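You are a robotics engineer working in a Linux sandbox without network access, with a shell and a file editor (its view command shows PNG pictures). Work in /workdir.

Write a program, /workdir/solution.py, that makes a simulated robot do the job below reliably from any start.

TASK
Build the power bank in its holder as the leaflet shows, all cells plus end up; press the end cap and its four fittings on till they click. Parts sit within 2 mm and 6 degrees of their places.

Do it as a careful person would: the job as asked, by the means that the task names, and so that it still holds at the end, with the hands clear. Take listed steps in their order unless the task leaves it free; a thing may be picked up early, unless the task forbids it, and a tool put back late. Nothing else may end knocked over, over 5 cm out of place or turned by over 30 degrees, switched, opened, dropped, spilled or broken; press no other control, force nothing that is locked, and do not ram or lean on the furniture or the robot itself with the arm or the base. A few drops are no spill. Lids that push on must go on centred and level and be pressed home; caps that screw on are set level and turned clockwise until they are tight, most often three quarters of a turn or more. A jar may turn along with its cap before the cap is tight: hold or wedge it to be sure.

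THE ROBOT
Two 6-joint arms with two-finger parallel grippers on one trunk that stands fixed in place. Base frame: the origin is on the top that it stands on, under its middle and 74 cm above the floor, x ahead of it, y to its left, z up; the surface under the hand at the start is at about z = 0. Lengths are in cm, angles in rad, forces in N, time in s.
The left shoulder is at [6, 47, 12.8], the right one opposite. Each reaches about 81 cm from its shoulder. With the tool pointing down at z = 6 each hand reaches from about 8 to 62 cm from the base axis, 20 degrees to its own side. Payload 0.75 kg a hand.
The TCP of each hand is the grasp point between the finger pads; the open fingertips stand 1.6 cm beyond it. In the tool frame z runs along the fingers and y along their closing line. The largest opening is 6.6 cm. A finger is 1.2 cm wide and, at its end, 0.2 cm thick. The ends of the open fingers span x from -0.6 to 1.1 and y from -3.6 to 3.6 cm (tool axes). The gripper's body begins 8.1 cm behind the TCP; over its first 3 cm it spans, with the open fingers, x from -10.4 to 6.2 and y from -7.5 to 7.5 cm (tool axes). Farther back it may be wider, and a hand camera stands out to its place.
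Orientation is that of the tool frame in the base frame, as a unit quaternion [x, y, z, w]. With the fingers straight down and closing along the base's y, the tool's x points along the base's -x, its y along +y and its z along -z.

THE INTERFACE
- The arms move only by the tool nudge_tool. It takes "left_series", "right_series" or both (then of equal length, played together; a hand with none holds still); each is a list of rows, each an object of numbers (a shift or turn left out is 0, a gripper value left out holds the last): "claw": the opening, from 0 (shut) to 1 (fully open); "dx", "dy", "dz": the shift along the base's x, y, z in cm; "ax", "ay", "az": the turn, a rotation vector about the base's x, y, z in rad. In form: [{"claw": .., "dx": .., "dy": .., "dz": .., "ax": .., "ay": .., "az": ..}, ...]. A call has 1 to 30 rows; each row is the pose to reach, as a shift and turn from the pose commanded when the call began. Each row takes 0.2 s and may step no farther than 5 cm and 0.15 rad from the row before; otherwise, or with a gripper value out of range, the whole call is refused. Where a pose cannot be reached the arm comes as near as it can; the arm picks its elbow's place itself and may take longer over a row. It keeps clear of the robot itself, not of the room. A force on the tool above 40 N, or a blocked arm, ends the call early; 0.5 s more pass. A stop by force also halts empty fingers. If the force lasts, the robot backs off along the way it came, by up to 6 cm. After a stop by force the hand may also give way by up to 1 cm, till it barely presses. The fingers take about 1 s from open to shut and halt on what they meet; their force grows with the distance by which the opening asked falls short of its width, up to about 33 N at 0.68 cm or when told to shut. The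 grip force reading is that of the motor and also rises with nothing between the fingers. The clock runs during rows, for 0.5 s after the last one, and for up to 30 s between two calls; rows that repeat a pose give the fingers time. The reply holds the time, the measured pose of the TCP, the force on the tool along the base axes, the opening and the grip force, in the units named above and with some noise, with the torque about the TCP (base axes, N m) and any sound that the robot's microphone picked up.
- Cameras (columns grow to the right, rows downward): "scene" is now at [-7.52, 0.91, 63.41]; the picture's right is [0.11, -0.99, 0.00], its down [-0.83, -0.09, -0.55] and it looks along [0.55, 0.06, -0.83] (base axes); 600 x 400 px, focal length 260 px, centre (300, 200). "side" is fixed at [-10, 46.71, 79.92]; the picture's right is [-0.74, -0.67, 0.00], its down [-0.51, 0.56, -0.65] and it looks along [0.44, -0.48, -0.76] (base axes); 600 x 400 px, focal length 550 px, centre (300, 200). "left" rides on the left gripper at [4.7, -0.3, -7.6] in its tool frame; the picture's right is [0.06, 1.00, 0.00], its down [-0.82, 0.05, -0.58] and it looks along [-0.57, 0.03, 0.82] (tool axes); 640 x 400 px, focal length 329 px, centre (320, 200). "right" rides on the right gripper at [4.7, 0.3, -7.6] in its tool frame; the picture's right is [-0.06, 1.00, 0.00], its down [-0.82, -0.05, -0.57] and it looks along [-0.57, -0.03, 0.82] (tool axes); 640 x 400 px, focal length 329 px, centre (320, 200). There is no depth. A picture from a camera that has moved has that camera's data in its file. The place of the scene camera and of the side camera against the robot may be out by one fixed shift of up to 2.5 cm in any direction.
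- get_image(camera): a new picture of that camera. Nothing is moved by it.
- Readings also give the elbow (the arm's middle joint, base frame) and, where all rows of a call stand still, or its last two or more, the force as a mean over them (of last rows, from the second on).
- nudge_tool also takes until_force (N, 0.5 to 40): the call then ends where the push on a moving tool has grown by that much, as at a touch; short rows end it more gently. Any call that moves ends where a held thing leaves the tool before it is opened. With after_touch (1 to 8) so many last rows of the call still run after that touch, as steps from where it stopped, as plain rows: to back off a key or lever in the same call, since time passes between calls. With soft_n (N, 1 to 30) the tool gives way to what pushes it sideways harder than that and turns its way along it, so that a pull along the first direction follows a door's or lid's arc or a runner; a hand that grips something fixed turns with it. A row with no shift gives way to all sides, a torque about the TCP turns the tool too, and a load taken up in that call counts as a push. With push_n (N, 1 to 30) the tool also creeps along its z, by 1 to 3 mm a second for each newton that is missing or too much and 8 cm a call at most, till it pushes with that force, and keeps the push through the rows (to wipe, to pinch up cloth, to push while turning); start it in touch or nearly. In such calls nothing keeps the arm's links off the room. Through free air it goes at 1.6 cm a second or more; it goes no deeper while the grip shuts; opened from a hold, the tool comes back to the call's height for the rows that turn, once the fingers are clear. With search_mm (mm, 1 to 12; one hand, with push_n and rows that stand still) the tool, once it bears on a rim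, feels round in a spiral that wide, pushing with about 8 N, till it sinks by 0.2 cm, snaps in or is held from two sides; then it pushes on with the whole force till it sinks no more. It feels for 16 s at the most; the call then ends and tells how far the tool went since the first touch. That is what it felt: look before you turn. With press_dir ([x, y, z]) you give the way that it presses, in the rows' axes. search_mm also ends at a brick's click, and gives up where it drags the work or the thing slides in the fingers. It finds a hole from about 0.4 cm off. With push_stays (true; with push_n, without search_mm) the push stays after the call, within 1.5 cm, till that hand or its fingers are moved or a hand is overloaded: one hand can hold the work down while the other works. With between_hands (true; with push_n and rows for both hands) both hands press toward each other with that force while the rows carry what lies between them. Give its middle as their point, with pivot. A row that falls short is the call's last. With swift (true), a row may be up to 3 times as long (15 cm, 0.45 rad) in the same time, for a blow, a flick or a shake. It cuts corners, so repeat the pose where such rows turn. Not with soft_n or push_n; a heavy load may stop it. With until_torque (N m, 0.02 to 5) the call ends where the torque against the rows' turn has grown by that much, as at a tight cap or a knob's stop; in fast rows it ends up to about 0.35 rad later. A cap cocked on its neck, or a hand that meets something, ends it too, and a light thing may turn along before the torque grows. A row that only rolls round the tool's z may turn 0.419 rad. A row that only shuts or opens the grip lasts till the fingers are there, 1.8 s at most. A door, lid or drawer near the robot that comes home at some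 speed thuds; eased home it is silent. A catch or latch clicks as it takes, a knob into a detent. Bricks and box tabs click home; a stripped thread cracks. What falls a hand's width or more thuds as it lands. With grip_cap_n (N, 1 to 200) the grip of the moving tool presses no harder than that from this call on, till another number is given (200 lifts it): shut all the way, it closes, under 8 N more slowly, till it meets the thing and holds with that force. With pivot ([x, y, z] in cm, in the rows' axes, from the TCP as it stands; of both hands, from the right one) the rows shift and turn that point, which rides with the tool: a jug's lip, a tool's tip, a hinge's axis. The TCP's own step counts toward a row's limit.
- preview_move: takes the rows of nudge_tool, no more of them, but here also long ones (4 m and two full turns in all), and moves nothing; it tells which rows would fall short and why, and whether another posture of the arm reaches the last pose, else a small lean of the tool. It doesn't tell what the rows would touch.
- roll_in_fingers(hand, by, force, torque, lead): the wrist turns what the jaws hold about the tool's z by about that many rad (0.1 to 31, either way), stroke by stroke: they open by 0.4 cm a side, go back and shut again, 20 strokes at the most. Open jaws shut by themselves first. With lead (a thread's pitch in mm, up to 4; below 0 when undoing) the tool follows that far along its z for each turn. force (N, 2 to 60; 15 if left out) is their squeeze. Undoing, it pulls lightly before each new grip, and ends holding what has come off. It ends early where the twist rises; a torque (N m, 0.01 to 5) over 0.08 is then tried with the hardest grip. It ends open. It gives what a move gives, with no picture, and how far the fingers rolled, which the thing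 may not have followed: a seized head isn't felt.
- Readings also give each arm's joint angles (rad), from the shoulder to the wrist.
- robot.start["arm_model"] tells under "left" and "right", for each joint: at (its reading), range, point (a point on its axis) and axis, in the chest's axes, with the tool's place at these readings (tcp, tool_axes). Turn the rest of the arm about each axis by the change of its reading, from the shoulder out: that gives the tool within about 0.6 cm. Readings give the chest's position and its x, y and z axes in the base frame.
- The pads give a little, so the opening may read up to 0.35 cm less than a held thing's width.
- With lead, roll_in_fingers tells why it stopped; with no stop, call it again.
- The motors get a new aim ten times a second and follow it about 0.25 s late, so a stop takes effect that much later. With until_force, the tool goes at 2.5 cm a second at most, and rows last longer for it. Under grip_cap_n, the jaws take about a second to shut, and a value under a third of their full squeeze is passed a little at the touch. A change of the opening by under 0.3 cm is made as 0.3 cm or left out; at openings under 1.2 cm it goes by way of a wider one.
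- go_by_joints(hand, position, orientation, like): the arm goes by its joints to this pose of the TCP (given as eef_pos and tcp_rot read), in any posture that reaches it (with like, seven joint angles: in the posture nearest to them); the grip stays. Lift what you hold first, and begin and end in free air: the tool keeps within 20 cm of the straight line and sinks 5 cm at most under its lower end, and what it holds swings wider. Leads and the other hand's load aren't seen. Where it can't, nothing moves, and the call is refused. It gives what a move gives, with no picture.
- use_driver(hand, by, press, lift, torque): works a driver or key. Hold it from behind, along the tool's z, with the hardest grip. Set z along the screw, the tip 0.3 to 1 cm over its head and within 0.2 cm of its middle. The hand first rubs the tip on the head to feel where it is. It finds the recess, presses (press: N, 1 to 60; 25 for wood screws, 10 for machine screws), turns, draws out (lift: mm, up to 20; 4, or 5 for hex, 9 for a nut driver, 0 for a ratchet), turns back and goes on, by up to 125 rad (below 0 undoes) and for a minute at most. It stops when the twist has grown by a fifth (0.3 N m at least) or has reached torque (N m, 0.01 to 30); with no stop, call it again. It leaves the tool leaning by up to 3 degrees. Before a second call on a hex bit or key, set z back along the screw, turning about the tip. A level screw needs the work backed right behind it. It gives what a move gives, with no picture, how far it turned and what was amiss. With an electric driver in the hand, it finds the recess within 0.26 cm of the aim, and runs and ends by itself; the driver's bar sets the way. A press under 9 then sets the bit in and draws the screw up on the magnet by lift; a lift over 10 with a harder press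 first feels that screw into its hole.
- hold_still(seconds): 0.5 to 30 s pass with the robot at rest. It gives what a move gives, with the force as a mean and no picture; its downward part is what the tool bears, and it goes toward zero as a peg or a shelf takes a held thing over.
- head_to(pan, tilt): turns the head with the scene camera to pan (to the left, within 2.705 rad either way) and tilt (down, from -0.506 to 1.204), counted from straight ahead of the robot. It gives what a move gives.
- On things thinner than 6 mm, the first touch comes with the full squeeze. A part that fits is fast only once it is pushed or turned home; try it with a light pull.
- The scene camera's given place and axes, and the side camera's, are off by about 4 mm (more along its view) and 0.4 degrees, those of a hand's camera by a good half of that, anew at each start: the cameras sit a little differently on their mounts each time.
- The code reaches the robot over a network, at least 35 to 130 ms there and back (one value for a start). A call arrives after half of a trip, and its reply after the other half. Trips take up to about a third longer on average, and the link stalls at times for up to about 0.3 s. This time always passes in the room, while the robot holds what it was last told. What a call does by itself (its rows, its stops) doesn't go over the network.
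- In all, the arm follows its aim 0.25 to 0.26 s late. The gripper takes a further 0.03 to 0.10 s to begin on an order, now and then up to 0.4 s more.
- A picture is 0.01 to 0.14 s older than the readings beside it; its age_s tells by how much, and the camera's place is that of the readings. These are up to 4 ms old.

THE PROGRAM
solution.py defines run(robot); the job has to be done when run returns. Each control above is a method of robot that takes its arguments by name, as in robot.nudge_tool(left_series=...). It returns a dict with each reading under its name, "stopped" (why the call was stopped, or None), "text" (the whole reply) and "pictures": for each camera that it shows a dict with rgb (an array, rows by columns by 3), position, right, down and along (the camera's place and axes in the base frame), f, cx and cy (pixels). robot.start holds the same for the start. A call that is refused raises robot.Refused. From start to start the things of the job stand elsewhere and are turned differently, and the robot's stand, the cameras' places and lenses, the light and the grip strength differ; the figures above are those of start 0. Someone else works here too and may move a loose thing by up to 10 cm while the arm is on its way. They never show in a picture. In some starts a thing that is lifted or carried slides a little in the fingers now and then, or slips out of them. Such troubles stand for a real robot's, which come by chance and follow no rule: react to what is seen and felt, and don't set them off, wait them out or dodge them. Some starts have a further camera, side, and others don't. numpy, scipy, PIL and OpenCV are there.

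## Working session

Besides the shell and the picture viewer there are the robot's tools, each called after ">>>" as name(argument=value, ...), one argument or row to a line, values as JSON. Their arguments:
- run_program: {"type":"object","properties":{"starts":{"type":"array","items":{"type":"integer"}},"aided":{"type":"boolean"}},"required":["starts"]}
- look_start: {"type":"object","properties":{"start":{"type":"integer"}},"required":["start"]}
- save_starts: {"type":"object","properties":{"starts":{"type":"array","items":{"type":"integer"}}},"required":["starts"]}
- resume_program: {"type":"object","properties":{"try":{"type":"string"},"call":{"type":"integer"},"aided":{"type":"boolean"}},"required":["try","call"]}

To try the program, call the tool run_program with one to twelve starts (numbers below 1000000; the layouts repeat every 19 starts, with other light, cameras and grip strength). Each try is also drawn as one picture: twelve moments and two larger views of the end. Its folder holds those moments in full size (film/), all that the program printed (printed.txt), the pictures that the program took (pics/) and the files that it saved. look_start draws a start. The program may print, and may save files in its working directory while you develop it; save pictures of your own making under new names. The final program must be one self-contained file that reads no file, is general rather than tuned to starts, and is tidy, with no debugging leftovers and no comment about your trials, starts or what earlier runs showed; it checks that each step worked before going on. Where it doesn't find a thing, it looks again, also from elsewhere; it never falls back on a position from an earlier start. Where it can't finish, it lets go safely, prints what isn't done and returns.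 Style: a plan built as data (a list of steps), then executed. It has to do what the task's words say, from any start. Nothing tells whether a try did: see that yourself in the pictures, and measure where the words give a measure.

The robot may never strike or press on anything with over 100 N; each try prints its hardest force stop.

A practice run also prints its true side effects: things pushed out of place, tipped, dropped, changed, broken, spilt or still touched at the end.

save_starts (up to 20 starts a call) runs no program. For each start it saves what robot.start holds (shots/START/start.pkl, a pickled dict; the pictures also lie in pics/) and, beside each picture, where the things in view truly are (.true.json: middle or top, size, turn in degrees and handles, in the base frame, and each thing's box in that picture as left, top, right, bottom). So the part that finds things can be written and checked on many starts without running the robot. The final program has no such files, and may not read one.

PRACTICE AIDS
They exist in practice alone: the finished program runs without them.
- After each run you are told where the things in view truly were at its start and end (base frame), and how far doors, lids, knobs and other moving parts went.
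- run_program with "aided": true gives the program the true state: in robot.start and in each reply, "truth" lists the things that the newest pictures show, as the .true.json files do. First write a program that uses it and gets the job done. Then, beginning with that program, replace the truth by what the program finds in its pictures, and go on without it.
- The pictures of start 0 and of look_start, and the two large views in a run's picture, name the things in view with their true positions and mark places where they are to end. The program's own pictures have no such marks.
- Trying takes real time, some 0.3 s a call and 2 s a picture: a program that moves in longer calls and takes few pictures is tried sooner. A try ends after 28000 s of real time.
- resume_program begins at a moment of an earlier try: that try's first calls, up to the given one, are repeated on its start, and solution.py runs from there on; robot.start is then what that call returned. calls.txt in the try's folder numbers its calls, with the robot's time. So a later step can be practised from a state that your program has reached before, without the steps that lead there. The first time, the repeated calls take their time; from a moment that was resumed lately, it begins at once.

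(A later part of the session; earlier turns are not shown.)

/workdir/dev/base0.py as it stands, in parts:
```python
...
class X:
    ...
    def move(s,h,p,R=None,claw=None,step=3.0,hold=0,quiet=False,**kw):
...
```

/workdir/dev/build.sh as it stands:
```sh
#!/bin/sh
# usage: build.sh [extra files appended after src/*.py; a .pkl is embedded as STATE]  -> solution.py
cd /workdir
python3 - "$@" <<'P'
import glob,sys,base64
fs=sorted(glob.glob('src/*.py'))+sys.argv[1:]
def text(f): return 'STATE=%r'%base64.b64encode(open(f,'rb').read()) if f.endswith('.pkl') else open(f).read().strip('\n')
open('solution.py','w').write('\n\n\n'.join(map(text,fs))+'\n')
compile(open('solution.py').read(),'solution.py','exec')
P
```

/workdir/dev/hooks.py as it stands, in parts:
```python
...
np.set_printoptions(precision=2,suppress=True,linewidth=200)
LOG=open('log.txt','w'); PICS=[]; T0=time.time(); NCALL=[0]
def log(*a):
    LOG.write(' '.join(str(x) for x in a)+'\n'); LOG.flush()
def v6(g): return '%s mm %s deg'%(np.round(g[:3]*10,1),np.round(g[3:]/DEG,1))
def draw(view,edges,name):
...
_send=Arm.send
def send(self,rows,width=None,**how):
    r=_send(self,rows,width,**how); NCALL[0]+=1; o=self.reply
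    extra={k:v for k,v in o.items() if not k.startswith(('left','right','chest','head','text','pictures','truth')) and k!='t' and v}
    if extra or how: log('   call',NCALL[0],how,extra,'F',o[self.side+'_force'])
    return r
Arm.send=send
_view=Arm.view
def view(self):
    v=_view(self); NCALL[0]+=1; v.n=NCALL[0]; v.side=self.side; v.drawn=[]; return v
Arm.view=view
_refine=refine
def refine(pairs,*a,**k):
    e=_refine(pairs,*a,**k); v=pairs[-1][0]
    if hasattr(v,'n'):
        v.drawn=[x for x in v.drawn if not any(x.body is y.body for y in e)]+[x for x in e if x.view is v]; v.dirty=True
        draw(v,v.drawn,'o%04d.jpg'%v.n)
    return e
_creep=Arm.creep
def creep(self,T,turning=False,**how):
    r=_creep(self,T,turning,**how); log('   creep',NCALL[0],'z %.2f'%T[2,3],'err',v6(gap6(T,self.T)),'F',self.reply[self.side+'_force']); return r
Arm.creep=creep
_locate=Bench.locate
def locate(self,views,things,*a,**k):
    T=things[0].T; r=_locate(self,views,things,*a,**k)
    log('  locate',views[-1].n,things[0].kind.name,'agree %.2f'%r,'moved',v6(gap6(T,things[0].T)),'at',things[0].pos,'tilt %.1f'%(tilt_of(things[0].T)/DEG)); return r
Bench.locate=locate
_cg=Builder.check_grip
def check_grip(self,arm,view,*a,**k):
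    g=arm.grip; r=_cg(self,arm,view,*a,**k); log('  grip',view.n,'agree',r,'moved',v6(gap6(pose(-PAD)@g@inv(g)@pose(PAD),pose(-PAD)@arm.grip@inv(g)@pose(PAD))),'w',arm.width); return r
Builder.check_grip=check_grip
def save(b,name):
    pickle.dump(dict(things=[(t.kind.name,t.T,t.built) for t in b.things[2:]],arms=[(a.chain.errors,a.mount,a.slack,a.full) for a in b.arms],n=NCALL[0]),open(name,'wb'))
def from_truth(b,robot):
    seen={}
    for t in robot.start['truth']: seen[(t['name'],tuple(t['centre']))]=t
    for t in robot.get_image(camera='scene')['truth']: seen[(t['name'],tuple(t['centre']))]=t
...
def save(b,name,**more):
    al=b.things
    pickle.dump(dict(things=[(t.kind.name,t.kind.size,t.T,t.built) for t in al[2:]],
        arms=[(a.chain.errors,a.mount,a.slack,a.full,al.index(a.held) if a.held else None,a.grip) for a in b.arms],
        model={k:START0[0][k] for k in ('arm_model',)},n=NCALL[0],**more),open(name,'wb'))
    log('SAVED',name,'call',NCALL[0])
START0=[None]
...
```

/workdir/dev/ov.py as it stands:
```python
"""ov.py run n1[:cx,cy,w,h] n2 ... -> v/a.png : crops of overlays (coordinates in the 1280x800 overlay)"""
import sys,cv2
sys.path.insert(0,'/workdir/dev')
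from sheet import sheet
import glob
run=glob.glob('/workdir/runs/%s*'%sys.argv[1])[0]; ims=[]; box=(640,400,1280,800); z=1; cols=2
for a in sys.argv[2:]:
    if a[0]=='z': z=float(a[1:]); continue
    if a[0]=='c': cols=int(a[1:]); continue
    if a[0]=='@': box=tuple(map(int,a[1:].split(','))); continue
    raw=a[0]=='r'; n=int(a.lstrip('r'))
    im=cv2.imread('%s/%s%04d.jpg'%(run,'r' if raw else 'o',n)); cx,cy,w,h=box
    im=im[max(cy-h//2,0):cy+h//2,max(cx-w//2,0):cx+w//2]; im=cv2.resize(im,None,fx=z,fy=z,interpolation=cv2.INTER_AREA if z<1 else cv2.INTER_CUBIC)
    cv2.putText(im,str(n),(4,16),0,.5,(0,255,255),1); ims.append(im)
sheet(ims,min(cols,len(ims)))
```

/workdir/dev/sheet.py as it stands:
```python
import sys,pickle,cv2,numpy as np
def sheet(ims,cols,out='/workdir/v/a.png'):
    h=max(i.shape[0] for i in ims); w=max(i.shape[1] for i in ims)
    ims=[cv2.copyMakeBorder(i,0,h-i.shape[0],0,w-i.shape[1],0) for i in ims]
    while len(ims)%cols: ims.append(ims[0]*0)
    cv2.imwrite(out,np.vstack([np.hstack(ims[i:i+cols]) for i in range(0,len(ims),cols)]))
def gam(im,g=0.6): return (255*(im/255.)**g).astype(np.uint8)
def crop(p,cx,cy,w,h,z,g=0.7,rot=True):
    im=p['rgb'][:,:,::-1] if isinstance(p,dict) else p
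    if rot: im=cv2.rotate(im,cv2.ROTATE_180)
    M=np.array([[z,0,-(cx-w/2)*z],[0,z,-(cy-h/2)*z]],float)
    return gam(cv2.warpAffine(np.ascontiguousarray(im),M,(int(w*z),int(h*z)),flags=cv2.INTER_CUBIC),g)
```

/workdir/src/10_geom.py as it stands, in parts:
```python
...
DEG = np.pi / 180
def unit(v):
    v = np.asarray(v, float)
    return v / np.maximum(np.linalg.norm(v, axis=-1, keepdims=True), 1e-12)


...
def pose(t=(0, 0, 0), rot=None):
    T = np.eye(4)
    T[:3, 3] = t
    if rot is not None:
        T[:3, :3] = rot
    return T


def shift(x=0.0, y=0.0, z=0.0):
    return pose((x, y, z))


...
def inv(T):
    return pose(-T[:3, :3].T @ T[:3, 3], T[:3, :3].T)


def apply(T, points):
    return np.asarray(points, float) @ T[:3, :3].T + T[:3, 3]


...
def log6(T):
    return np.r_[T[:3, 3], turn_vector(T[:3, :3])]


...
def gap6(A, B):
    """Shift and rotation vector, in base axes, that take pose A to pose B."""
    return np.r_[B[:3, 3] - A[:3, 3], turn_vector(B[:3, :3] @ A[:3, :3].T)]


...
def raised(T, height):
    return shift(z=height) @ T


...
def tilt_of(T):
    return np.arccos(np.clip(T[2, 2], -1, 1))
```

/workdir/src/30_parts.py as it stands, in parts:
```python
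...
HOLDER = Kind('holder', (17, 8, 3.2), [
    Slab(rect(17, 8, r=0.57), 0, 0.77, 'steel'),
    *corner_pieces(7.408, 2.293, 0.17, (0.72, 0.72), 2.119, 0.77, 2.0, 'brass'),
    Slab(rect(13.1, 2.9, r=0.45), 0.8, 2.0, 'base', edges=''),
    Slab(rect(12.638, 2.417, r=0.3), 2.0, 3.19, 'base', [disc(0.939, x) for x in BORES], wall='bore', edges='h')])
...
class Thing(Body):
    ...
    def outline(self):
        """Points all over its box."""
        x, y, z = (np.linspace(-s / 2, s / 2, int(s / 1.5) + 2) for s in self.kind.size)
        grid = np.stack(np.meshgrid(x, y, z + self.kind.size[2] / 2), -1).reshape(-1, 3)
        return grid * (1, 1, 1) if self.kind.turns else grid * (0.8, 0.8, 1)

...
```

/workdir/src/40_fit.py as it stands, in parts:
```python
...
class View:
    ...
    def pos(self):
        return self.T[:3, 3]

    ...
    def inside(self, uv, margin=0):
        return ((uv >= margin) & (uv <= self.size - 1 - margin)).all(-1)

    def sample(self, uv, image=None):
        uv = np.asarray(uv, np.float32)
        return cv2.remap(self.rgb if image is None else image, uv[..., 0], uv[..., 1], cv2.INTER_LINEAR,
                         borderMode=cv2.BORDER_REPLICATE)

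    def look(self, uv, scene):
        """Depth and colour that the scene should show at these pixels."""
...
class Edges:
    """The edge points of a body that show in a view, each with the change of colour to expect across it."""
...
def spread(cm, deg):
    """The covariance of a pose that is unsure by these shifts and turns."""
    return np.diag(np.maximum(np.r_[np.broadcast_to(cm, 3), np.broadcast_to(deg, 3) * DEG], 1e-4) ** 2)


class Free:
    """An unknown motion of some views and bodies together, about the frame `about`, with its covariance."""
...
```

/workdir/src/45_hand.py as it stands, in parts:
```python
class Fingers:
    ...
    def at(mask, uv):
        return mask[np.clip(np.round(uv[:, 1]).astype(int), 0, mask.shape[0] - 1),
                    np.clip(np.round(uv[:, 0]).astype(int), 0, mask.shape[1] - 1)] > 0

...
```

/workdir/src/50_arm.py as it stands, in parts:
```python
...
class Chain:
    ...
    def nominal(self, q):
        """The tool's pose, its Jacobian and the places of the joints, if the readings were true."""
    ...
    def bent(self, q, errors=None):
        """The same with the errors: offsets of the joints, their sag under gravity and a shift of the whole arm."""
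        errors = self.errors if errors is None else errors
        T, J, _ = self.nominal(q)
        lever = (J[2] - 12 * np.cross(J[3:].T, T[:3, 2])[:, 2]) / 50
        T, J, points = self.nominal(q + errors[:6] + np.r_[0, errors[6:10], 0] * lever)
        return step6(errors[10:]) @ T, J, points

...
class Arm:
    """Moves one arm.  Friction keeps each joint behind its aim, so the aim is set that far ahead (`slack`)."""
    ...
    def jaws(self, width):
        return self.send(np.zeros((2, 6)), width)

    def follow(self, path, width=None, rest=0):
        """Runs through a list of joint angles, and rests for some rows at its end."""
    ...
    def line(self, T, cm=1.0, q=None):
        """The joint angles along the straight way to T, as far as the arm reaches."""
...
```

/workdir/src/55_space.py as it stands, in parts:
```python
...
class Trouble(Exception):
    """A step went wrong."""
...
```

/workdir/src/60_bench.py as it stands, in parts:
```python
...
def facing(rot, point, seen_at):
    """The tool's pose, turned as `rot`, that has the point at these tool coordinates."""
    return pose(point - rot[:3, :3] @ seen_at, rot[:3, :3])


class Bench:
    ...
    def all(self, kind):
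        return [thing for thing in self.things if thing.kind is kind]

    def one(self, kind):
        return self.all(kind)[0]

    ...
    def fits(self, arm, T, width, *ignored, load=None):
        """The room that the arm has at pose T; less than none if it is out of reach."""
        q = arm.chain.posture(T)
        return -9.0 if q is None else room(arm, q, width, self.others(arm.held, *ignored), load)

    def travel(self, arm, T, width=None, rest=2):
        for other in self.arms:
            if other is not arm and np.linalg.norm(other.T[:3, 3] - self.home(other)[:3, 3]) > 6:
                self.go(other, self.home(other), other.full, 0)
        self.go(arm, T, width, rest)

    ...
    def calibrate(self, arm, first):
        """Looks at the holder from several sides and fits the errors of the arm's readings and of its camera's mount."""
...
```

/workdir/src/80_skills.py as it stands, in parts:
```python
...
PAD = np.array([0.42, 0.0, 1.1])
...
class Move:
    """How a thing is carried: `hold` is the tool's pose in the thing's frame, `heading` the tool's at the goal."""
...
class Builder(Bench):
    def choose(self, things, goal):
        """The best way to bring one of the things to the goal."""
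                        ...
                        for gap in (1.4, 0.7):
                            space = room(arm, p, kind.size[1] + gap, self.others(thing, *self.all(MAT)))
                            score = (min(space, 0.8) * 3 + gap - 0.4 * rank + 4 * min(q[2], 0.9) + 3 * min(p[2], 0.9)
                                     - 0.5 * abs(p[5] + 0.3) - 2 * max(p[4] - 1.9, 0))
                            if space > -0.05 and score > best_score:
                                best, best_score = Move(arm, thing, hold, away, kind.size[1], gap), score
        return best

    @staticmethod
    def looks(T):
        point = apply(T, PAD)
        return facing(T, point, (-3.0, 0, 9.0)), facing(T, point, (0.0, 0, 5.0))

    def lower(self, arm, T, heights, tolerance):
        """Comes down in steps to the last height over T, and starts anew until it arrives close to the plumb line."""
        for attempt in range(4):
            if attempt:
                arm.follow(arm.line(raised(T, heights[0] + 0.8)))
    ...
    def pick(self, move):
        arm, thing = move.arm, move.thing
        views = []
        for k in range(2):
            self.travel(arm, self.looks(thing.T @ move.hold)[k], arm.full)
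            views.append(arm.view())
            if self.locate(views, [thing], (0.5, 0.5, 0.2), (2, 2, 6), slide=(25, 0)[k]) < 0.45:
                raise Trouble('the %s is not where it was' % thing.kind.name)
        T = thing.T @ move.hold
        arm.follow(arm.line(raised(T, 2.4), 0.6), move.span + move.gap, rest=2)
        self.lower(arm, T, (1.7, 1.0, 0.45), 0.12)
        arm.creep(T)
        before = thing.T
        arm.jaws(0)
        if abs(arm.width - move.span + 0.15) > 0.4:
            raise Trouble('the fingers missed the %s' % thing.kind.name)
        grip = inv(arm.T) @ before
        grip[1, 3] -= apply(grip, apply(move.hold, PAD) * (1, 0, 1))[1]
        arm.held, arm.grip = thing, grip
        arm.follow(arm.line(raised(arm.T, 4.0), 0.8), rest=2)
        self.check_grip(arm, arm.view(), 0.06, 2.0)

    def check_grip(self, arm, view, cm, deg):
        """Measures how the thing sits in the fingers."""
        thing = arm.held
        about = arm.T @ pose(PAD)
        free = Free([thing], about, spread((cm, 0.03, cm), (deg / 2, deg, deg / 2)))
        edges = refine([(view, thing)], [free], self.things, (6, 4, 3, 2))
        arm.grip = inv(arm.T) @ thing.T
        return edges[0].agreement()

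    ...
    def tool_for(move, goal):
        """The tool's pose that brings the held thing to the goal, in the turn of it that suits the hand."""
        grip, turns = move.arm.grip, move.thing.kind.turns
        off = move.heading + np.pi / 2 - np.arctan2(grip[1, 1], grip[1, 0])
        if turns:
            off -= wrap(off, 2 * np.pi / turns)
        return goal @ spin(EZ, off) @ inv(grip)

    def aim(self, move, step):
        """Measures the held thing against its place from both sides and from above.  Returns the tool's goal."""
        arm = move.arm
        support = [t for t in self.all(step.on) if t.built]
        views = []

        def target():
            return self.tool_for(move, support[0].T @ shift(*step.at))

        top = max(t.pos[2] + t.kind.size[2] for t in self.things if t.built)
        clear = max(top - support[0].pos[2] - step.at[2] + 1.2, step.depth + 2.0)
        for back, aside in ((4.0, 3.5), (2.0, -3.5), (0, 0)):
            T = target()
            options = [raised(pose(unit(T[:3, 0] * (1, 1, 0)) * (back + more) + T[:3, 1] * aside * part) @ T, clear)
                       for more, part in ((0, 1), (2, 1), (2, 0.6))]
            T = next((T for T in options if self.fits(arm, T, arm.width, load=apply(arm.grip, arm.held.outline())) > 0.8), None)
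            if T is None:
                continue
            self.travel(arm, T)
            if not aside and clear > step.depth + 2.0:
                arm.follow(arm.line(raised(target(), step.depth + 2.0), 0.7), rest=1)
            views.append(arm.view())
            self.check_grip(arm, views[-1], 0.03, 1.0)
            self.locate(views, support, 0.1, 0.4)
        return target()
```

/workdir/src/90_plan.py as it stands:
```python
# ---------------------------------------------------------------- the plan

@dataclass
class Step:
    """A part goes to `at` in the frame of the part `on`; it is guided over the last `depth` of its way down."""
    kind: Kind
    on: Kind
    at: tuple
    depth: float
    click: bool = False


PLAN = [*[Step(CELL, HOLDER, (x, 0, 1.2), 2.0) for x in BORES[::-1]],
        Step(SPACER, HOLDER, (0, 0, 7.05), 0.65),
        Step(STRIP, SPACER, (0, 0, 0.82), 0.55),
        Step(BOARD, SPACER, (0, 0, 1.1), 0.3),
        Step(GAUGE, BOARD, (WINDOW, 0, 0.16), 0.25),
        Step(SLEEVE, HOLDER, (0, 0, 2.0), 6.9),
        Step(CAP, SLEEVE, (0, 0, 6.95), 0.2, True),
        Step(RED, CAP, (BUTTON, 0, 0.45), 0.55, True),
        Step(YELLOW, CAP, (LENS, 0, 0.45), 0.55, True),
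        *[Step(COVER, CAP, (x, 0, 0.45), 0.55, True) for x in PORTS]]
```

```bash
cd /workdir; cut -c1-150 runs/017_start9/log.txt | sed -n 1,48p; grep -E "STEP|RESULT|Error|Trouble|stopped" runs/017_start9/log.txt | cut -c1-200
```

```text
STEP 1 cell 78 right [10.6   1.6   0.05] gap 1.4 lean 10 time 88 cpu 2
  locate 80 cell agree 1.00 moved [ 2.4 -1.2 -1.3] mm [ 0.3 -0.  -0. ] deg at [10.84  1.48 -0.08] tilt 0.3
  locate 82 cell agree 0.99 moved [-0.4  0.2 -0.5] mm [-0.  -0.1 -0. ] deg at [10.8   1.5  -0.13] tilt 0.3
   creep 84 z 7.88 err [-1.7  0.   0. ] mm [ 0.1  0.4 -0.2] deg F [0.1, 3.8, 4.8]
   creep 85 z 7.18 err [-0.9 -0.1 -0.3] mm [ 0.1  0.2 -0. ] deg F [0.1, 2.5, 5.2]
   creep 86 z 6.63 err [1.  0.8 0.1] mm [-0.  0. -0.] deg F [0.1, 2.4, 5.5]
   creep 88 z 7.88 err [1.  1.5 1.5] mm [ 0.6 -0.4  0.2] deg F [2.9, 17.2, 0.0]
   creep 89 z 7.18 err [0.9 0.  0.9] mm [ 0.9 -0.6  0.4] deg F [2.9, 13.9, 0.5]
   creep 90 z 6.63 err [-0.9 -1.2 -0.6] mm [ 1.5 -0.6  0.4] deg F [1.4, 10.1, 1.9]
   creep 92 z 7.88 err [0.2 1.8 4.2] mm [ 0.6 -0.4 -0.3] deg F [1.1, 5.4, 5.3]
   creep 93 z 7.18 err [-0.3  0.2  1.2] mm [ 0.8 -0.4 -0.2] deg F [1.6, 2.5, 6.3]
   creep 94 z 6.63 err [-0.6 -0.9 -0. ] mm [ 0.8 -0.4 -0. ] deg F [0.3, 2.8, 5.5]
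   creep 95 z 6.18 err [-0.4 -0.2 -0.2] mm [ 0.8 -0.4  0.1] deg F [1.1, 2.7, 6.0]
  grip 98 agree 1.0 moved [ 0.1 -0.1  0. ] mm [-0.3  0.5  0.1] deg w 1.72
  grip 100 agree 1.0 moved [ 0.1 -0.1 -0.2] mm [ 0.3  0.1 -0.1] deg w 1.72
  locate 100 holder agree 0.95 moved [-0.   0.1  0.2] mm [-0.2  0.3  0.1] deg at [30.5  -1.84  0.32] tilt 0.3
  grip 102 agree 1.0 moved [ 0.   0.1 -0.1] mm [-0.2 -0.1  0. ] deg w 1.72
  locate 102 holder agree 0.99 moved [ 0.3  0.  -0.5] mm [-0.1  0.  -0. ] deg at [30.53 -1.84  0.27] tilt 0.4
  grip 105 agree 0.9642248722316865 moved [ 0.9 -0.   0.3] mm [ 0.6  0.5 -0.1] deg w 1.72
  locate 105 holder agree 1.00 moved [-0.1 -0.   0.2] mm [0.1 0.  0. ] deg at [30.52 -1.84  0.29] tilt 0.4
SAVED a1.pkl call 105
   creep 106 z 11.37 err [ 0.9 -0.1 -0.1] mm [ 0.2 -0.1 -0.3] deg F [0.6, 2.8, 4.6]
   creep 107 z 10.87 err [-0.4 -1.  -0.4] mm [ 0.   0.1 -0.2] deg F [1.2, 3.2, 3.9]
   creep 108 z 10.42 err [-0.8 -0.1  0.4] mm [-0.1 -0.2 -0.2] deg F [1.9, 0.8, 5.5]
   creep 109 z 10.02 err [ 0.5  0.5 -0.2] mm [-0.1 -0.2  0.2] deg F [0.7, 2.0, 5.1]
   creep 111 z 11.37 err [-0.1  1.4  1.4] mm [ 0.4  0.1 -0.2] deg F [10.1, 15.1, 1.0]
   creep 112 z 10.87 err [-0.2 -0.8 -1.2] mm [ 0.3 -0.3  0.4] deg F [3.9, 5.4, 3.6]
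   creep 113 z 10.42 err [0.4 0.3 3.2] mm [ 0.6 -0.5  0.4] deg F [1.5, 0.6, 3.9]
   creep 114 z 10.02 err [ 0.2 -0.3  1.8] mm [ 0.7 -0.6  0.4] deg F [2.1, 1.7, 5.5]
   creep 115 z 9.57 err [0.6 0.4 2.2] mm [ 0.9 -0.7  0.3] deg F [5.3, 7.3, 14.0]
   creep 116 z 8.75 err [ 0.8  1.5 10.6] mm [ 1.9 -1.1  0.2] deg F [4.3, 4.4, 20.2]
   creep 117 z 7.92 err [ 0.9 10.  11.6] mm [ 5.4 -2.5  0.3] deg F [1.4, 7.1, 33.3]
   probe 118 [ 0.9 10.4 13. ] mm [ 5.6 -2.6  0.4] deg F [0.7, 5.0, 33.4] w 1.72
   probe 119 [ 1.3 11.1 12.7] mm [ 5.6 -2.8  0.3] deg F [1.1, 7.2, 34.5] w 1.72
   probe 120 [ 1.3 11.2 12.5] mm [ 5.8 -2.8  0.4] deg F [-0.7, 5.1, 33.3] w 1.72
   probe 121 [ 1.4 11.4 12.3] mm [ 5.9 -2.9  0.3] deg F [0.5, 4.6, 34.0] w 1.72
   probe 122 [ 1.3 11.3 11.4] mm [ 5.9 -2.9  0.4] deg F [2.0, 7.4, 34.4] w 1.72
   probe 123 [ 1.3 11.4 11. ] mm [ 5.9 -2.9  0.4] deg F [-0.1, 4.8, 34.4] w 1.72
   probe 124 [ 1.5 11.5 10.9] mm [ 6.1 -2.9  0.4] deg F [-2.4, -0.6, 34.8] w 1.72
   probe 125 [ 1.5 11.8 10.5] mm [ 6.2 -3.   0.3] deg F [0.5, 4.3, 35.9] w 1.72
   probe 126 [ 1.8 11.9  9.7] mm [ 6.2 -3.1  0.3] deg F [-1.2, 2.1, 34.9] w 1.72
   probe 127 [ 1.9 12.2  9.4] mm [ 6.3 -3.2  0.3] deg F [-1.1, 2.5, 35.6] w 1.72
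   probe 128 [ 1.8 12.2  8.5] mm [ 6.5 -3.2  0.3] deg F [-1.2, 4.0, 36.1] w 1.72
   probe 129 [ 1.8 12.3  8. ] mm [ 6.5 -3.2  0.3] deg F [-1.4, 3.3, 36.9] w 1.72

  locate 134 holder agree 0.91 moved [0.7 0.  0.3] mm [ 0.1 -0.3  0. ] deg at [30.59 -1.84  0.32] tilt 0.1
  locate 134 cell agree 0.47 moved [-1.2  0.4 -0.4] mm [-0.1  3.4  0.4] deg at [30.9  -2.91  2.22] tilt 6.2
  locate 136 holder agree 0.93 moved [-0.  -0.1 -0.1] mm [ 0.1 -0.  -0.1] deg at [30.59 -1.85  0.31] tilt 0.0
STEP 1 cell 78 right [10.6   1.6   0.05] gap 1.4 lean 10 time 88 cpu 2
RESULT cell [-21.4   3.1   6.4] mm [ 0.7  5.9 30.4] deg
STEP 2 cell 136 left [32.   20.2   0.65] gap 1.4 lean 10 time 143 cpu 4
RESULT cell [-0.2  0.4  1. ] mm [  0.2  -0.5 -29.9] deg
STEP 3 cell 181 left [32.   16.    0.65] gap 1.4 lean 10 time 196 cpu 6
RESULT cell [-0.6  0.9  0.3] mm [  0.4   0.5 -29.7] deg
STEP 4 cell 227 left [26.6  20.2   0.65] gap 1.4 lean 10 time 249 cpu 8
   call 247 {} {'stopped': 'stopped in row 8 (left hand): the force on the tool passed its limit at 40 N (the readings are from after the stop); the commanded pose is now the measured one', 'stops so 
    raise Trouble('the hand met something')
<run_path>.Trouble: the hand met something
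```

```bash
cd /workdir && python3 dev/ov.py 017 @640,560,640,480 102 105 134 136 && echo ok; sed -n '/STEP 4/,$p' runs/017_start9/log.txt | cut -c1-130 | head -40
```

```text
ok
STEP 4 cell 227 left [26.6  20.2   0.65] gap 1.4 lean 10 time 249 cpu 8
  locate 229 cell agree 0.99 moved [ 1.2 -1.4  0.1] mm [ 0.2  0.1 -0. ] deg at [26.72 20.06  0.66] tilt 0.2
  locate 231 cell agree 0.97 moved [-0.2  0.2 -0.1] mm [0.2 0.2 0. ] deg at [26.7  20.08  0.65] tilt 0.5
   creep 233 z 8.65 err [-0.4 -1.3  1.2] mm [-0.3  0.1  0.2] deg F [1.3, -0.9, 6.0]
   creep 234 z 7.95 err [ 0.6  0.7 -0.4] mm [-0.3  0.2  0.2] deg F [0.1, -2.0, 6.2]
   creep 235 z 7.40 err [-0.  -0.1  0.2] mm [-0.3  0.2  0.2] deg F [2.4, -0.7, 6.1]
   creep 236 z 6.95 err [ 0.4 -0.2  0.4] mm [-0.3  0.2  0.2] deg F [-0.2, -2.6, 6.6]
  grip 239 agree 0.505047194256215 moved [-0.1 -0.   0. ] mm [ 1.3 -0.8 -0.2] deg w 1.68
  grip 241 agree 0.5798609587435173 moved [ 0.3 -0.   0.1] mm [ 0.3  1.5 -0.1] deg w 1.68
  locate 241 holder agree 0.89 moved [0.2 0.4 0.2] mm [ 0.  -0.1  0.1] deg at [30.58 -1.86  0.34] tilt 0.2
  grip 243 agree 0.45442294982711906 moved [-0.  -0.2  0. ] mm [-0.7  0.6  0.1] deg w 1.68
  locate 243 holder agree 0.90 moved [-0.2 -0.1 -0.2] mm [ 0.   0.1 -0. ] deg at [30.56 -1.87  0.31] tilt 0.3
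  grip 246 agree 0.5049848215863049 moved [ 0.  -0.1  0. ] mm [ 0.  0. -0.] deg w 1.68
  locate 246 holder agree 0.90 moved [0.1 0.  0.1] mm [-0.  0.  0.] deg at [30.57 -1.87  0.32] tilt 0.3
SAVED a4.pkl call 246
   call 247 {} {'stopped': 'stopped in row 8 (left hand): the force on the tool passed its limit at 40 N (the readings are from af
   creep 247 z 11.41 err [ 0.1 -8.9 35.4] mm [-4.5 -2.4 -1. ] deg F [-0.8, 1.5, 1.9]
Traceback (most recent call last):
  File "solution.py", line 1236, in run
    for i in range(1,9): do(b,i)
                         ~~^^^^^
  File "solution.py", line 1230, in do
    seat(b,m,step,T); release(b,m,step,T); save(b,'s%d.pkl'%i)
    ~~~~^^^^^^^^^^^^
  File "solution.py", line 1204, in seat
    b.lower(arm, raised(T, step.depth), (1.6, 1.1, 0.65, 0.25), 0.06)
    ~~~~~~~^^^^^^^^^^^^^^^^^^^^^^^^^^^^^^^^^^^^^^^^^^^^^^^^^^^^^^^^^^
  File "solution.py", line 1020, in lower
    raise Trouble('the hand met something')
<run_path>.Trouble: the hand met something
```

View /workdir/v/a.png

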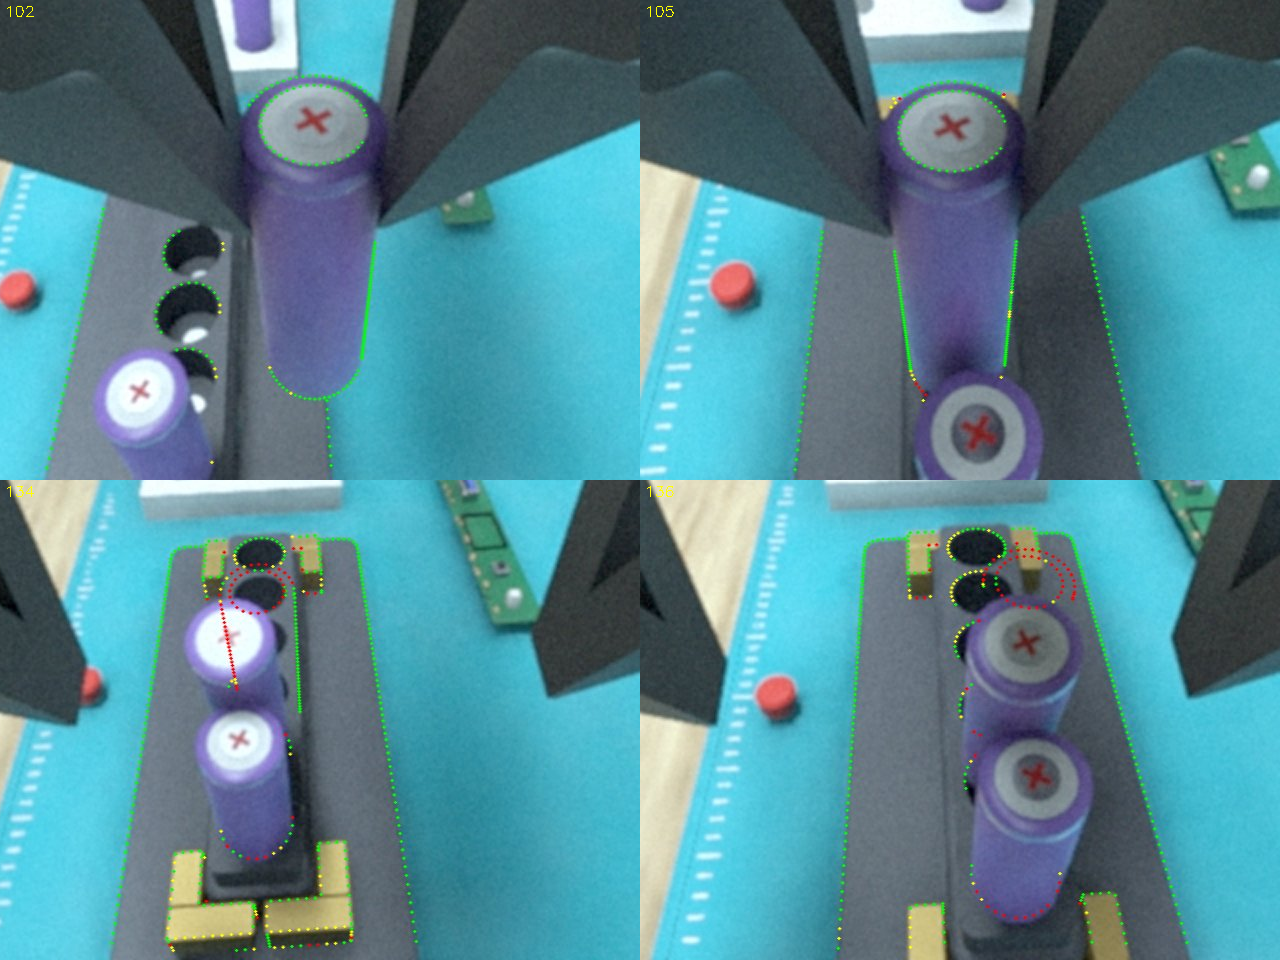

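```bash
cd /workdir && python3 dev/ov.py 017 @640,560,640,480 231 239 243 246 && echo ok; sed -n '/STEP 2/,/STEP 4/p' runs/017_start9/log.txt | cut -c1-110 | grep -v "locate.*holder" | sed -n '1,30p'
```

```text
ok
STEP 2 cell 136 left [32.   20.2   0.65] gap 1.4 lean 10 time 143 cpu 4
  locate 139 cell agree 0.86 moved [ 4.8 -4.4 -0.3] mm [-0.3 -0.4 -0. ] deg at [32.48 19.76  0.62] tilt 0.5
  locate 141 cell agree 0.88 moved [ 1.2 -1.8  0.2] mm [-2.1 -1.5 -0. ] deg at [32.6  19.58  0.64] tilt 3.1
   creep 143 z 8.64 err [0.6 0.1 0.1] mm [-0.1 -0.2  0.1] deg F [2.1, -2.1, 5.2]
   creep 144 z 7.94 err [-0.5  1.3 -0.4] mm [-0.1 -0.1  0.4] deg F [1.9, -1.2, 5.9]
   creep 145 z 7.39 err [-0.1 -0.3  0.4] mm [-0.1 -0.1  0.5] deg F [1.8, 0.0, 5.8]
   creep 146 z 6.94 err [ 0.5 -0.8 -0.1] mm [-0.1 -0.   0.6] deg F [1.0, -1.5, 7.2]
  grip 149 agree 0.9710657941028976 moved [ 0.5  0.1 -0.1] mm [ 1.2  3.1 -0.2] deg w 1.72
  grip 151 agree 0.902529401563293 moved [ 0.  0. -0.] mm [-0. -0.  0.] deg w 1.72
  grip 153 agree 0.9352315284704781 moved [ 0.1  0.  -0.1] mm [-0.1  0.3  0.1] deg w 1.72
  grip 156 agree 0.8873239436619719 moved [-0. -0. -0.] mm [ 0.1 -0.1 -0. ] deg w 1.72
SAVED a2.pkl call 156
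   creep 157 z 11.30 err [-1.8 -0.7 -0.8] mm [-0.  -0.3  0.1] deg F [-9.7, 18.3, -3.9]
   creep 158 z 10.80 err [-0.7  0.4  0.5] mm [-0.3  0.3  0.1] deg F [-0.6, -0.5, 3.6]
   creep 159 z 10.35 err [0.4 0.1 0.6] mm [-0.2  0.2  0.4] deg F [0.8, -2.1, 5.1]
   creep 160 z 9.95 err [-0.1  0.8  0.1] mm [-0.1  0.3  0.5] deg F [1.9, -3.1, 4.5]
   creep 162 z 11.30 err [-1.1 -1.4 -2. ] mm [-0.   0.  -0.2] deg F [9.7, -16.8, 0.5]
   creep 163 z 10.80 err [ 1.1  0.1 -0.7] mm [ 0.1 -0.3 -0.2] deg F [10.6, -18.5, 0.9]
   creep 164 z 10.35 err [-0.3  0.4  0.2] mm [ 0.1 -0.4  0.2] deg F [10.5, -18.6, 1.1]
   creep 165 z 9.95 err [-0.2  0.2 -0.6] mm [-0.1 -0.5  0.2] deg F [9.8, -17.4, 2.2]
   creep 166 z 9.50 err [ 0.2 -0.3  1.3] mm [-0.3 -0.6  0.3] deg F [8.4, -14.5, 1.9]
   creep 167 z 8.68 err [-0.2  0.4  0.6] mm [-0.7 -0.9  0.4] deg F [6.7, -10.1, 3.6]
   creep 168 z 7.85 err [-0.5  0.5  0.6] mm [-1.1 -1.1  0.8] deg F [0.1, -4.0, 5.8]
   probe 169 [-0.3  0.5  0.3] mm [-1.2 -1.2  0.6] deg F [2.2, -5.0, 4.2] w 1.72
   probe 170 [-0.3  0.5 -0.1] mm [-1.2 -1.2  0.6] deg F [3.6, -6.2, 6.8] w 1.72
   probe 171 [-0.2  0.3 -0.2] mm [-1.4 -1.2  0.6] deg F [4.0, -7.3, 8.2] w 1.72
   probe 172 [-0.4 -0.  -0.4] mm [-1.4 -1.2  0.6] deg F [2.6, -6.2, 8.4] w 1.72
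   probe 173 [-0.4 -0.3 -0.4] mm [-1.5 -1.2  0.8] deg F [2.0, -4.0, 8.2] w 1.72
   probe 174 [-0.4 -0.5 -0.6] mm [-1.7 -1.2  0.8] deg F [4.0, -9.4, 11.6] w 1.72
```

View /workdir/v/a.png

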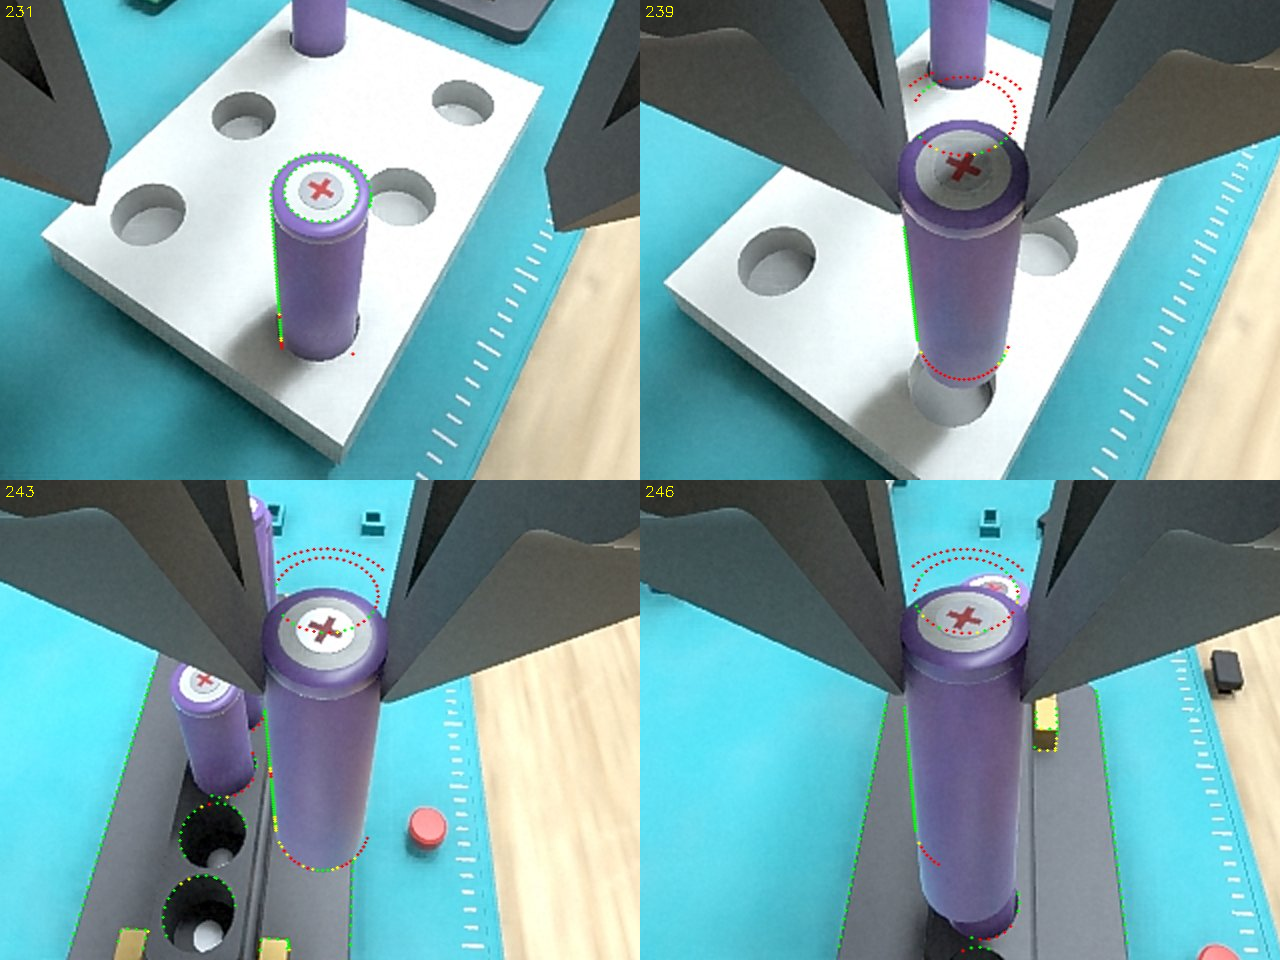

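```bash
cd /workdir && df -h . | tail -1 && cat > dev/ed.py <<'E'
def sub(f,a,b):
    s=open(f).read(); assert s.count(a)==1,(f,s.count(a),a); open(f,'w').write(s.replace(a,b))
def tail(f,a,b):
    s=open(f).read(); assert s.count(a)==1,(f,s.count(a),a); open(f,'w').write(s[:s.index(a)]+b)
def between(f,a,z,b):
    s=open(f).read(); assert s.count(a)==1,(f,s.count(a),a); i=s.index(a); j=s.index(z,i+len(a)); open(f,'w').write(s[:i]+b+s[j:])
E
python3 - <<'E'
import sys; sys.path.insert(0,'dev')
from ed import *
open('src/40_fit.py','a').write('''

def rate_poses(edges, poses, blur):
    """How well the picture matches these edges with their body at each of many poses."""
    view, some = edges.view, slice(None, None, len(edges) // 120 + 1)
    to_view = (inv(view.T) @ poses).astype(np.float32)
    p, way = (np.asarray(v[some], np.float32) @ to_view[:, :3, :3].transpose(0, 2, 1) for v in (edges.p, edges.way))
    p += to_view[:, None, :3, 3]
    xy = p[..., :2] / np.maximum(p[..., 2:], 0.5)
    across = unit(way[..., :2] - xy * way[..., 2:])[..., ::-1] * (1, -1) * blur * 1.25
    uv, soft = xy * view.f + view.centre, cv2.GaussianBlur(view.rgb, (0, 0), blur)
    change = np.einsum('snc,nc->sn', view.sample(uv + across, soft) - view.sample(uv - across, soft), edges.tint[some])
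    score = np.clip(change / (0.03 + 0.35 * edges.contrast[some]), -0.3, 1) * view.inside(uv)
    return score @ edges.trust[some] / edges.trust[some].sum()


def motions(about, *ranges):
    """All motions about a frame that combine the given shifts along, and turns about, its axes."""
    grid = np.stack(np.meshgrid(*ranges, indexing='ij'), -1).reshape(-1, 6)
    steps = np.tile(np.eye(4), (len(grid), 1, 1))
    steps[:, :3, :3], steps[:, :3, 3] = Rotation.from_rotvec(grid[:, 3:]).as_matrix(), grid[:, :3]
    return about @ steps @ inv(about)


def best_few(edges, poses, blur, count):
    """The best of the poses that clearly differ from each other."""
    score, found = rate_poses(edges, poses, blur), []
    marks = np.c_[edges.p[::len(edges) // 8 + 1], np.ones(len(edges))[::len(edges) // 8 + 1]]
    places = (poses @ marks.T)[:, :3]
    pixel = np.linalg.norm(places[0].mean(1) - edges.view.pos) / edges.view.f
    while len(found) < count and score.max() > 0:
        best = score.argmax()
        found.append(poses[best])
        score[np.abs(places - places[best]).max((1, 2)) < 4 * blur * pixel] = 0
    return found
''')
between('src/80_skills.py','    def check_grip(','    @staticmethod\n    def tool_for','''    def check_grip(self, arm, view):
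        """Measures how the thing sits in the fingers.  Returns how far it has slid since the last look."""
        thing, about = arm.held, arm.T @ pose(PAD)
        before = thing.T

        def fit(T, cm, deg):
            thing.T = T
            free = Free([thing], about, spread((cm, 0.02, cm), (0.4, deg, 0.4)))
            return refine([(view, thing)], [free], self.things, (6, 4, 3, 2))[0].agreement(), thing.T

        agreement, T = fit(before, 0.1, 2.5)
        if agreement < 0.8:
            thing.T = before
            slid = motions(about, np.arange(-1.05, 1.1, 0.15), 0, np.arange(-0.6, 1.7, 0.15), 0, np.arange(-20, 21, 2) * DEG, 0)
            for guess in best_few(Edges(view, thing, self.things), slid @ before, 2.5, 5):
                agreement, T = max((agreement + 0.02, T), fit(guess, 0.3, 5), key=lambda found: found[0])
        thing.T, arm.grip = T, inv(arm.T) @ T
        if agreement < 0.5:
            raise Trouble('the %s has slipped in the fingers' % thing.kind.name)
        return np.linalg.norm(apply(T, thing.outline()) - apply(before, thing.outline()), axis=1).max()

''')
sub('src/80_skills.py',"self.check_grip(arm, arm.view(), 0.06, 2.0)","self.check_grip(arm, arm.view())")
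tail('src/80_skills.py','    def aim(','''    def aim(self, move, step):
        """Measures the held thing against its place from both sides.  Returns the tool's goal."""
        arm = move.arm
        support = [t for t in self.all(step.on) if t.built]
        views = []

        def target():
            return self.tool_for(move, support[0].T @ shift(*step.at))

        top = max(t.pos[2] + t.kind.size[2] for t in self.things if t.built)
        clear = max(top - support[0].pos[2] - step.at[2] + 1.2, step.depth + 2.0)
        for back, aside in ((4.0, 3.5), (2.0, -3.5)):
            T = target()
            options = [raised(pose(unit(T[:3, 0] * (1, 1, 0)) * (back + more) + T[:3, 1] * aside * part) @ T, clear)
                       for more, part in ((0, 1), (2, 1), (2, 0.6))]
            T = next((T for T in options if self.fits(arm, T, arm.width, load=apply(arm.grip, arm.held.outline())) > 0.8), None)
            if T is None:
                continue
            self.travel(arm, T)
            views.append(arm.view())
            self.check_grip(arm, views[-1])
            self.locate(views, support, 0.1, 0.4)
        T, beside = target(), pose(support[0].T[:3, :3] @ (step.beside, 0, 0))
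        self.travel(arm, raised(beside @ T, clear), rest=0)
        arm.follow(arm.line(raised(beside @ T, step.depth + 2.0), 0.7))
        return T
''')
sub('src/90_plan.py',"    click: bool = False\n","    click: bool = False\n    beside: float = 0.0\n")
sub('src/90_plan.py',"1.2), 2.0)","1.2), 2.0, beside=-0.4)")
between('dev/hooks.py','def check_grip(','Builder.check_grip','''def check_grip(self,arm,view,*a,**k):
    g=arm.grip; r=None
    try: r=_cg(self,arm,view,*a,**k)
    finally:
        e=Edges(view,arm.held,self.things); view.drawn=[x for x in view.drawn if x.body is not arm.held]+[e]; flush(view)
        log('  grip',view.n,'agree %.2f'%e.agreement(),'moved',v6(gap6(np.eye(4),pose(-PAD)@arm.grip@inv(g)@pose(PAD))),'w',arm.width,'slid %.2f'%(r or 0))
    return r
''')
between('dev/hooks.py','_view=Arm.view','_creep=','''_view=Arm.view
BENCH=[None]; LAST=[None]
def flush(v=None):
    if v is not None: draw(v,v.drawn,'o%04d.jpg'%v.n)
def view(self):
    v=_view(self); NCALL[0]+=1; v.n=NCALL[0]; v.side=self.side; v.drawn=[]; b=BENCH[0]
    pickle.dump(dict(png=cv2.imencode('.png',np.round(v.rgb*255).astype(np.uint8))[1],T=v.T,f=v.f,mount=self.mount,width=self.width,tool=self.T,side=self.side,
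        held=b.things.index(self.held) if self.held else None,things=[(t.kind.name,t.kind.size,t.T,t.built) for t in b.things]),open('v%04d.pkl'%v.n,'wb'))
    return v
Arm.view=view
_init=Bench.__init__
def init(self,robot): _init(self,robot); BENCH[0]=self
Bench.__init__=init
_refine=refine
def refine(pairs,*a,**k):
    e=_refine(pairs,*a,**k); v=pairs[-1][0]
    if hasattr(v,'n'): v.drawn=[x for x in v.drawn if not any(x.body is y.body for y in e)]+[x for x in e if x.view is v]
    return e
''')
sub('dev/hooks.py',"r=_locate(self,views,things,*a,**k)\n","r=_locate(self,views,things,*a,**k); flush(views[-1])\n")
between('dev/hooks.py','def creep(','Arm.creep=creep','''def torques(a):
    J=a.chain.nominal(a.q)[1]; return J.T@np.r_[np.array(a.reply[a.side+'_force'])/100,a.reply[a.side+'_moment']]
def creep(self,T,turning=False,**how):
    r=_creep(self,T,turning,**how); log('   creep',NCALL[0],'z %.2f'%T[2,3],'err',v6(gap6(T,self.T)),'F',self.reply[self.side+'_force']); return r
''')
sub('dev/hooks.py',"r=_send(self,rows,width,**how); NCALL[0]+=1; o=self.reply","q0=self.q; r=_send(self,rows,width,**how); NCALL[0]+=1; o=self.reply\n    pickle.dump((NCALL[0],self.side,np.array(rows),q0,self.q,torques(self),self.chain.bent(q0)[1],o['t'],bool(o['stopped']),how),MOVES); MOVES.flush()")
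sub('dev/hooks.py',"LOG=open('log.txt','w');","LOG=open('log.txt','w'); MOVES=open('moves.pkl','wb');")
E
cat > dev/x_lib.py <<'E'
def fz(arm): return arm.reply[arm.side+'_force'][2]
def enter(b,arm,T,step,off=(0,0,0),to=0.15):
    """returns True if it went in"""
    T=pose(off)@T
    b.lower(arm, raised(T, step.depth), (1.6, 1.1, 0.65, 0.25), 0.06)
    e0=gap6(T,arm.T); h=step.depth+0.25
    while h>to:
        h=max(to,h-(0.25 if h>step.depth-.7 else .6)); f=fz(arm)
        arm.creep(raised(T,h)); e=gap6(raised(T,h),arm.T)
        if e[2]>0.14 and fz(arm)>8.5:
            log('  BLOCKED at %.2f'%(h+e[2]),'off',off,'err0',v6(e0),'F',fz(arm)); return False
    log('  IN off',off,'err0',v6(e0),'now',v6(gap6(pose(off)@inv(pose(off))@T,arm.T))); return True
def capture(b,m,step,T,offs):
    arm=m.arm; sup=[t for t in b.all(step.on) if t.built][0]
    for o in offs:
        off=sup.T[:3,:3]@(o[0],o[1],0)
        ok=enter(b,arm,T,step,off,to=max(0.1,step.depth-.6)); log('CAPTURE',step.kind.name,o,ok)
        arm.follow(arm.line(raised(pose(off)@T,step.depth+2.2),.6),rest=1)
        b.check_grip(arm,arm.view()); T=b.tool_for(m,sup.T@shift(*step.at))
    return T
def probe(b,m,step,T):
    arm=m.arm; f0=fz(arm)
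    for k in range(14):
        arm.send([[0,0,-.15,0,0,0]]); f=fz(arm)
        log('   probe',NCALL[0],v6(gap6(T,arm.T)),'F',arm.reply[arm.side+'_force'],'w',arm.width)
        if f>(25 if step.click else 10) or 'click' in arm.reply['text']: break
    log(arm.reply['text'][-300:] if 'click' in arm.reply['text'] else '')
    arm.send([[0,0,.2,0,0,0]])
def release(b,m,step,T):
    arm,thing=m.arm,m.thing; support=[t for t in b.all(step.on) if t.built]
    arm.held, thing.built = None, True
    arm.jaws(m.span + 0.8)
    arm.follow(arm.line(raised(arm.T, 3.0), 0.8))
    views=[]
    for s in ((-3,2.5,8),(-1,-2.5,5)):
        b.travel(arm, facing(T,apply(T,PAD),s), arm.full); views.append(arm.view())
        b.locate(views, support, 0.05, 0.3); b.locate(views, [thing], 0.3, 2)
    log('RESULT',thing.kind.name,v6(log6(inv(support[0].T@shift(*step.at))@thing.T)))
def start_step(b,i):
    step=PLAN[i]
    goal=[t for t in b.all(step.on) if t.built][0].T@shift(*step.at)
    m=b.choose([t for t in b.all(step.kind) if not t.built and tilt_of(t.T)<.3],goal)
    log('STEP',i,step.kind.name,NCALL[0],m.arm.side,m.thing.pos,'gap',m.gap,'lean %.0f'%(180-tilt_of(m.hold)/DEG),'time %.0f cpu %.0f'%(time.time()-T0,time.process_time()))
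    b.pick(m); return m
def do(b,i,offs=(),m=None):
    step=PLAN[i]; m=m or start_step(b,i)
    save(b,'a%d.pkl'%i,move=(m.arm.side,m.hold,m.heading,m.span,m.gap))
    for k in range(4):
        T=b.aim(m,step)
        if offs and k==0: T=capture(b,m,step,T,offs)
        if enter(b,m.arm,T,step): break
        m.arm.follow(m.arm.line(raised(T,step.depth+2),.6))
    else: raise Trouble('not in')
    probe(b,m,step,T); release(b,m,step,T); save(b,'s%d.pkl'%i)
def held_move(b,s):
    arm=[a for a in b.arms if a.side==s['move'][0]][0]; return Move(arm,arm.held,*s['move'][1:])
E
cat > dev/x_t1.py <<'E'
def run(robot):
    START0[0]=robot.start
    b=Builder(robot); from_truth(b,robot)
    try:
        for k,a in enumerate(b.arms):
            b.calibrate(a,k==0); log('calibrated',a.chain.errors[:6]/DEG,log6(a.mount),b.one(HOLDER).pos,time.time()-T0)
        save(b,'cal.pkl')
        do(b,0,[(.1,0),(-.1,0),(0,.1),(0,-.1),(.2,0),(-.2,0),(0,.2),(0,-.2),(0,.3)])
        for i in range(1,6): do(b,i)
    except Exception:
        log(traceback.format_exc()); print('failed')
E
dev/build.sh dev/hooks.py dev/x_lib.py dev/x_t1.py
```

```text
/dev/vda        252G  1.9G   80G   3% /
```

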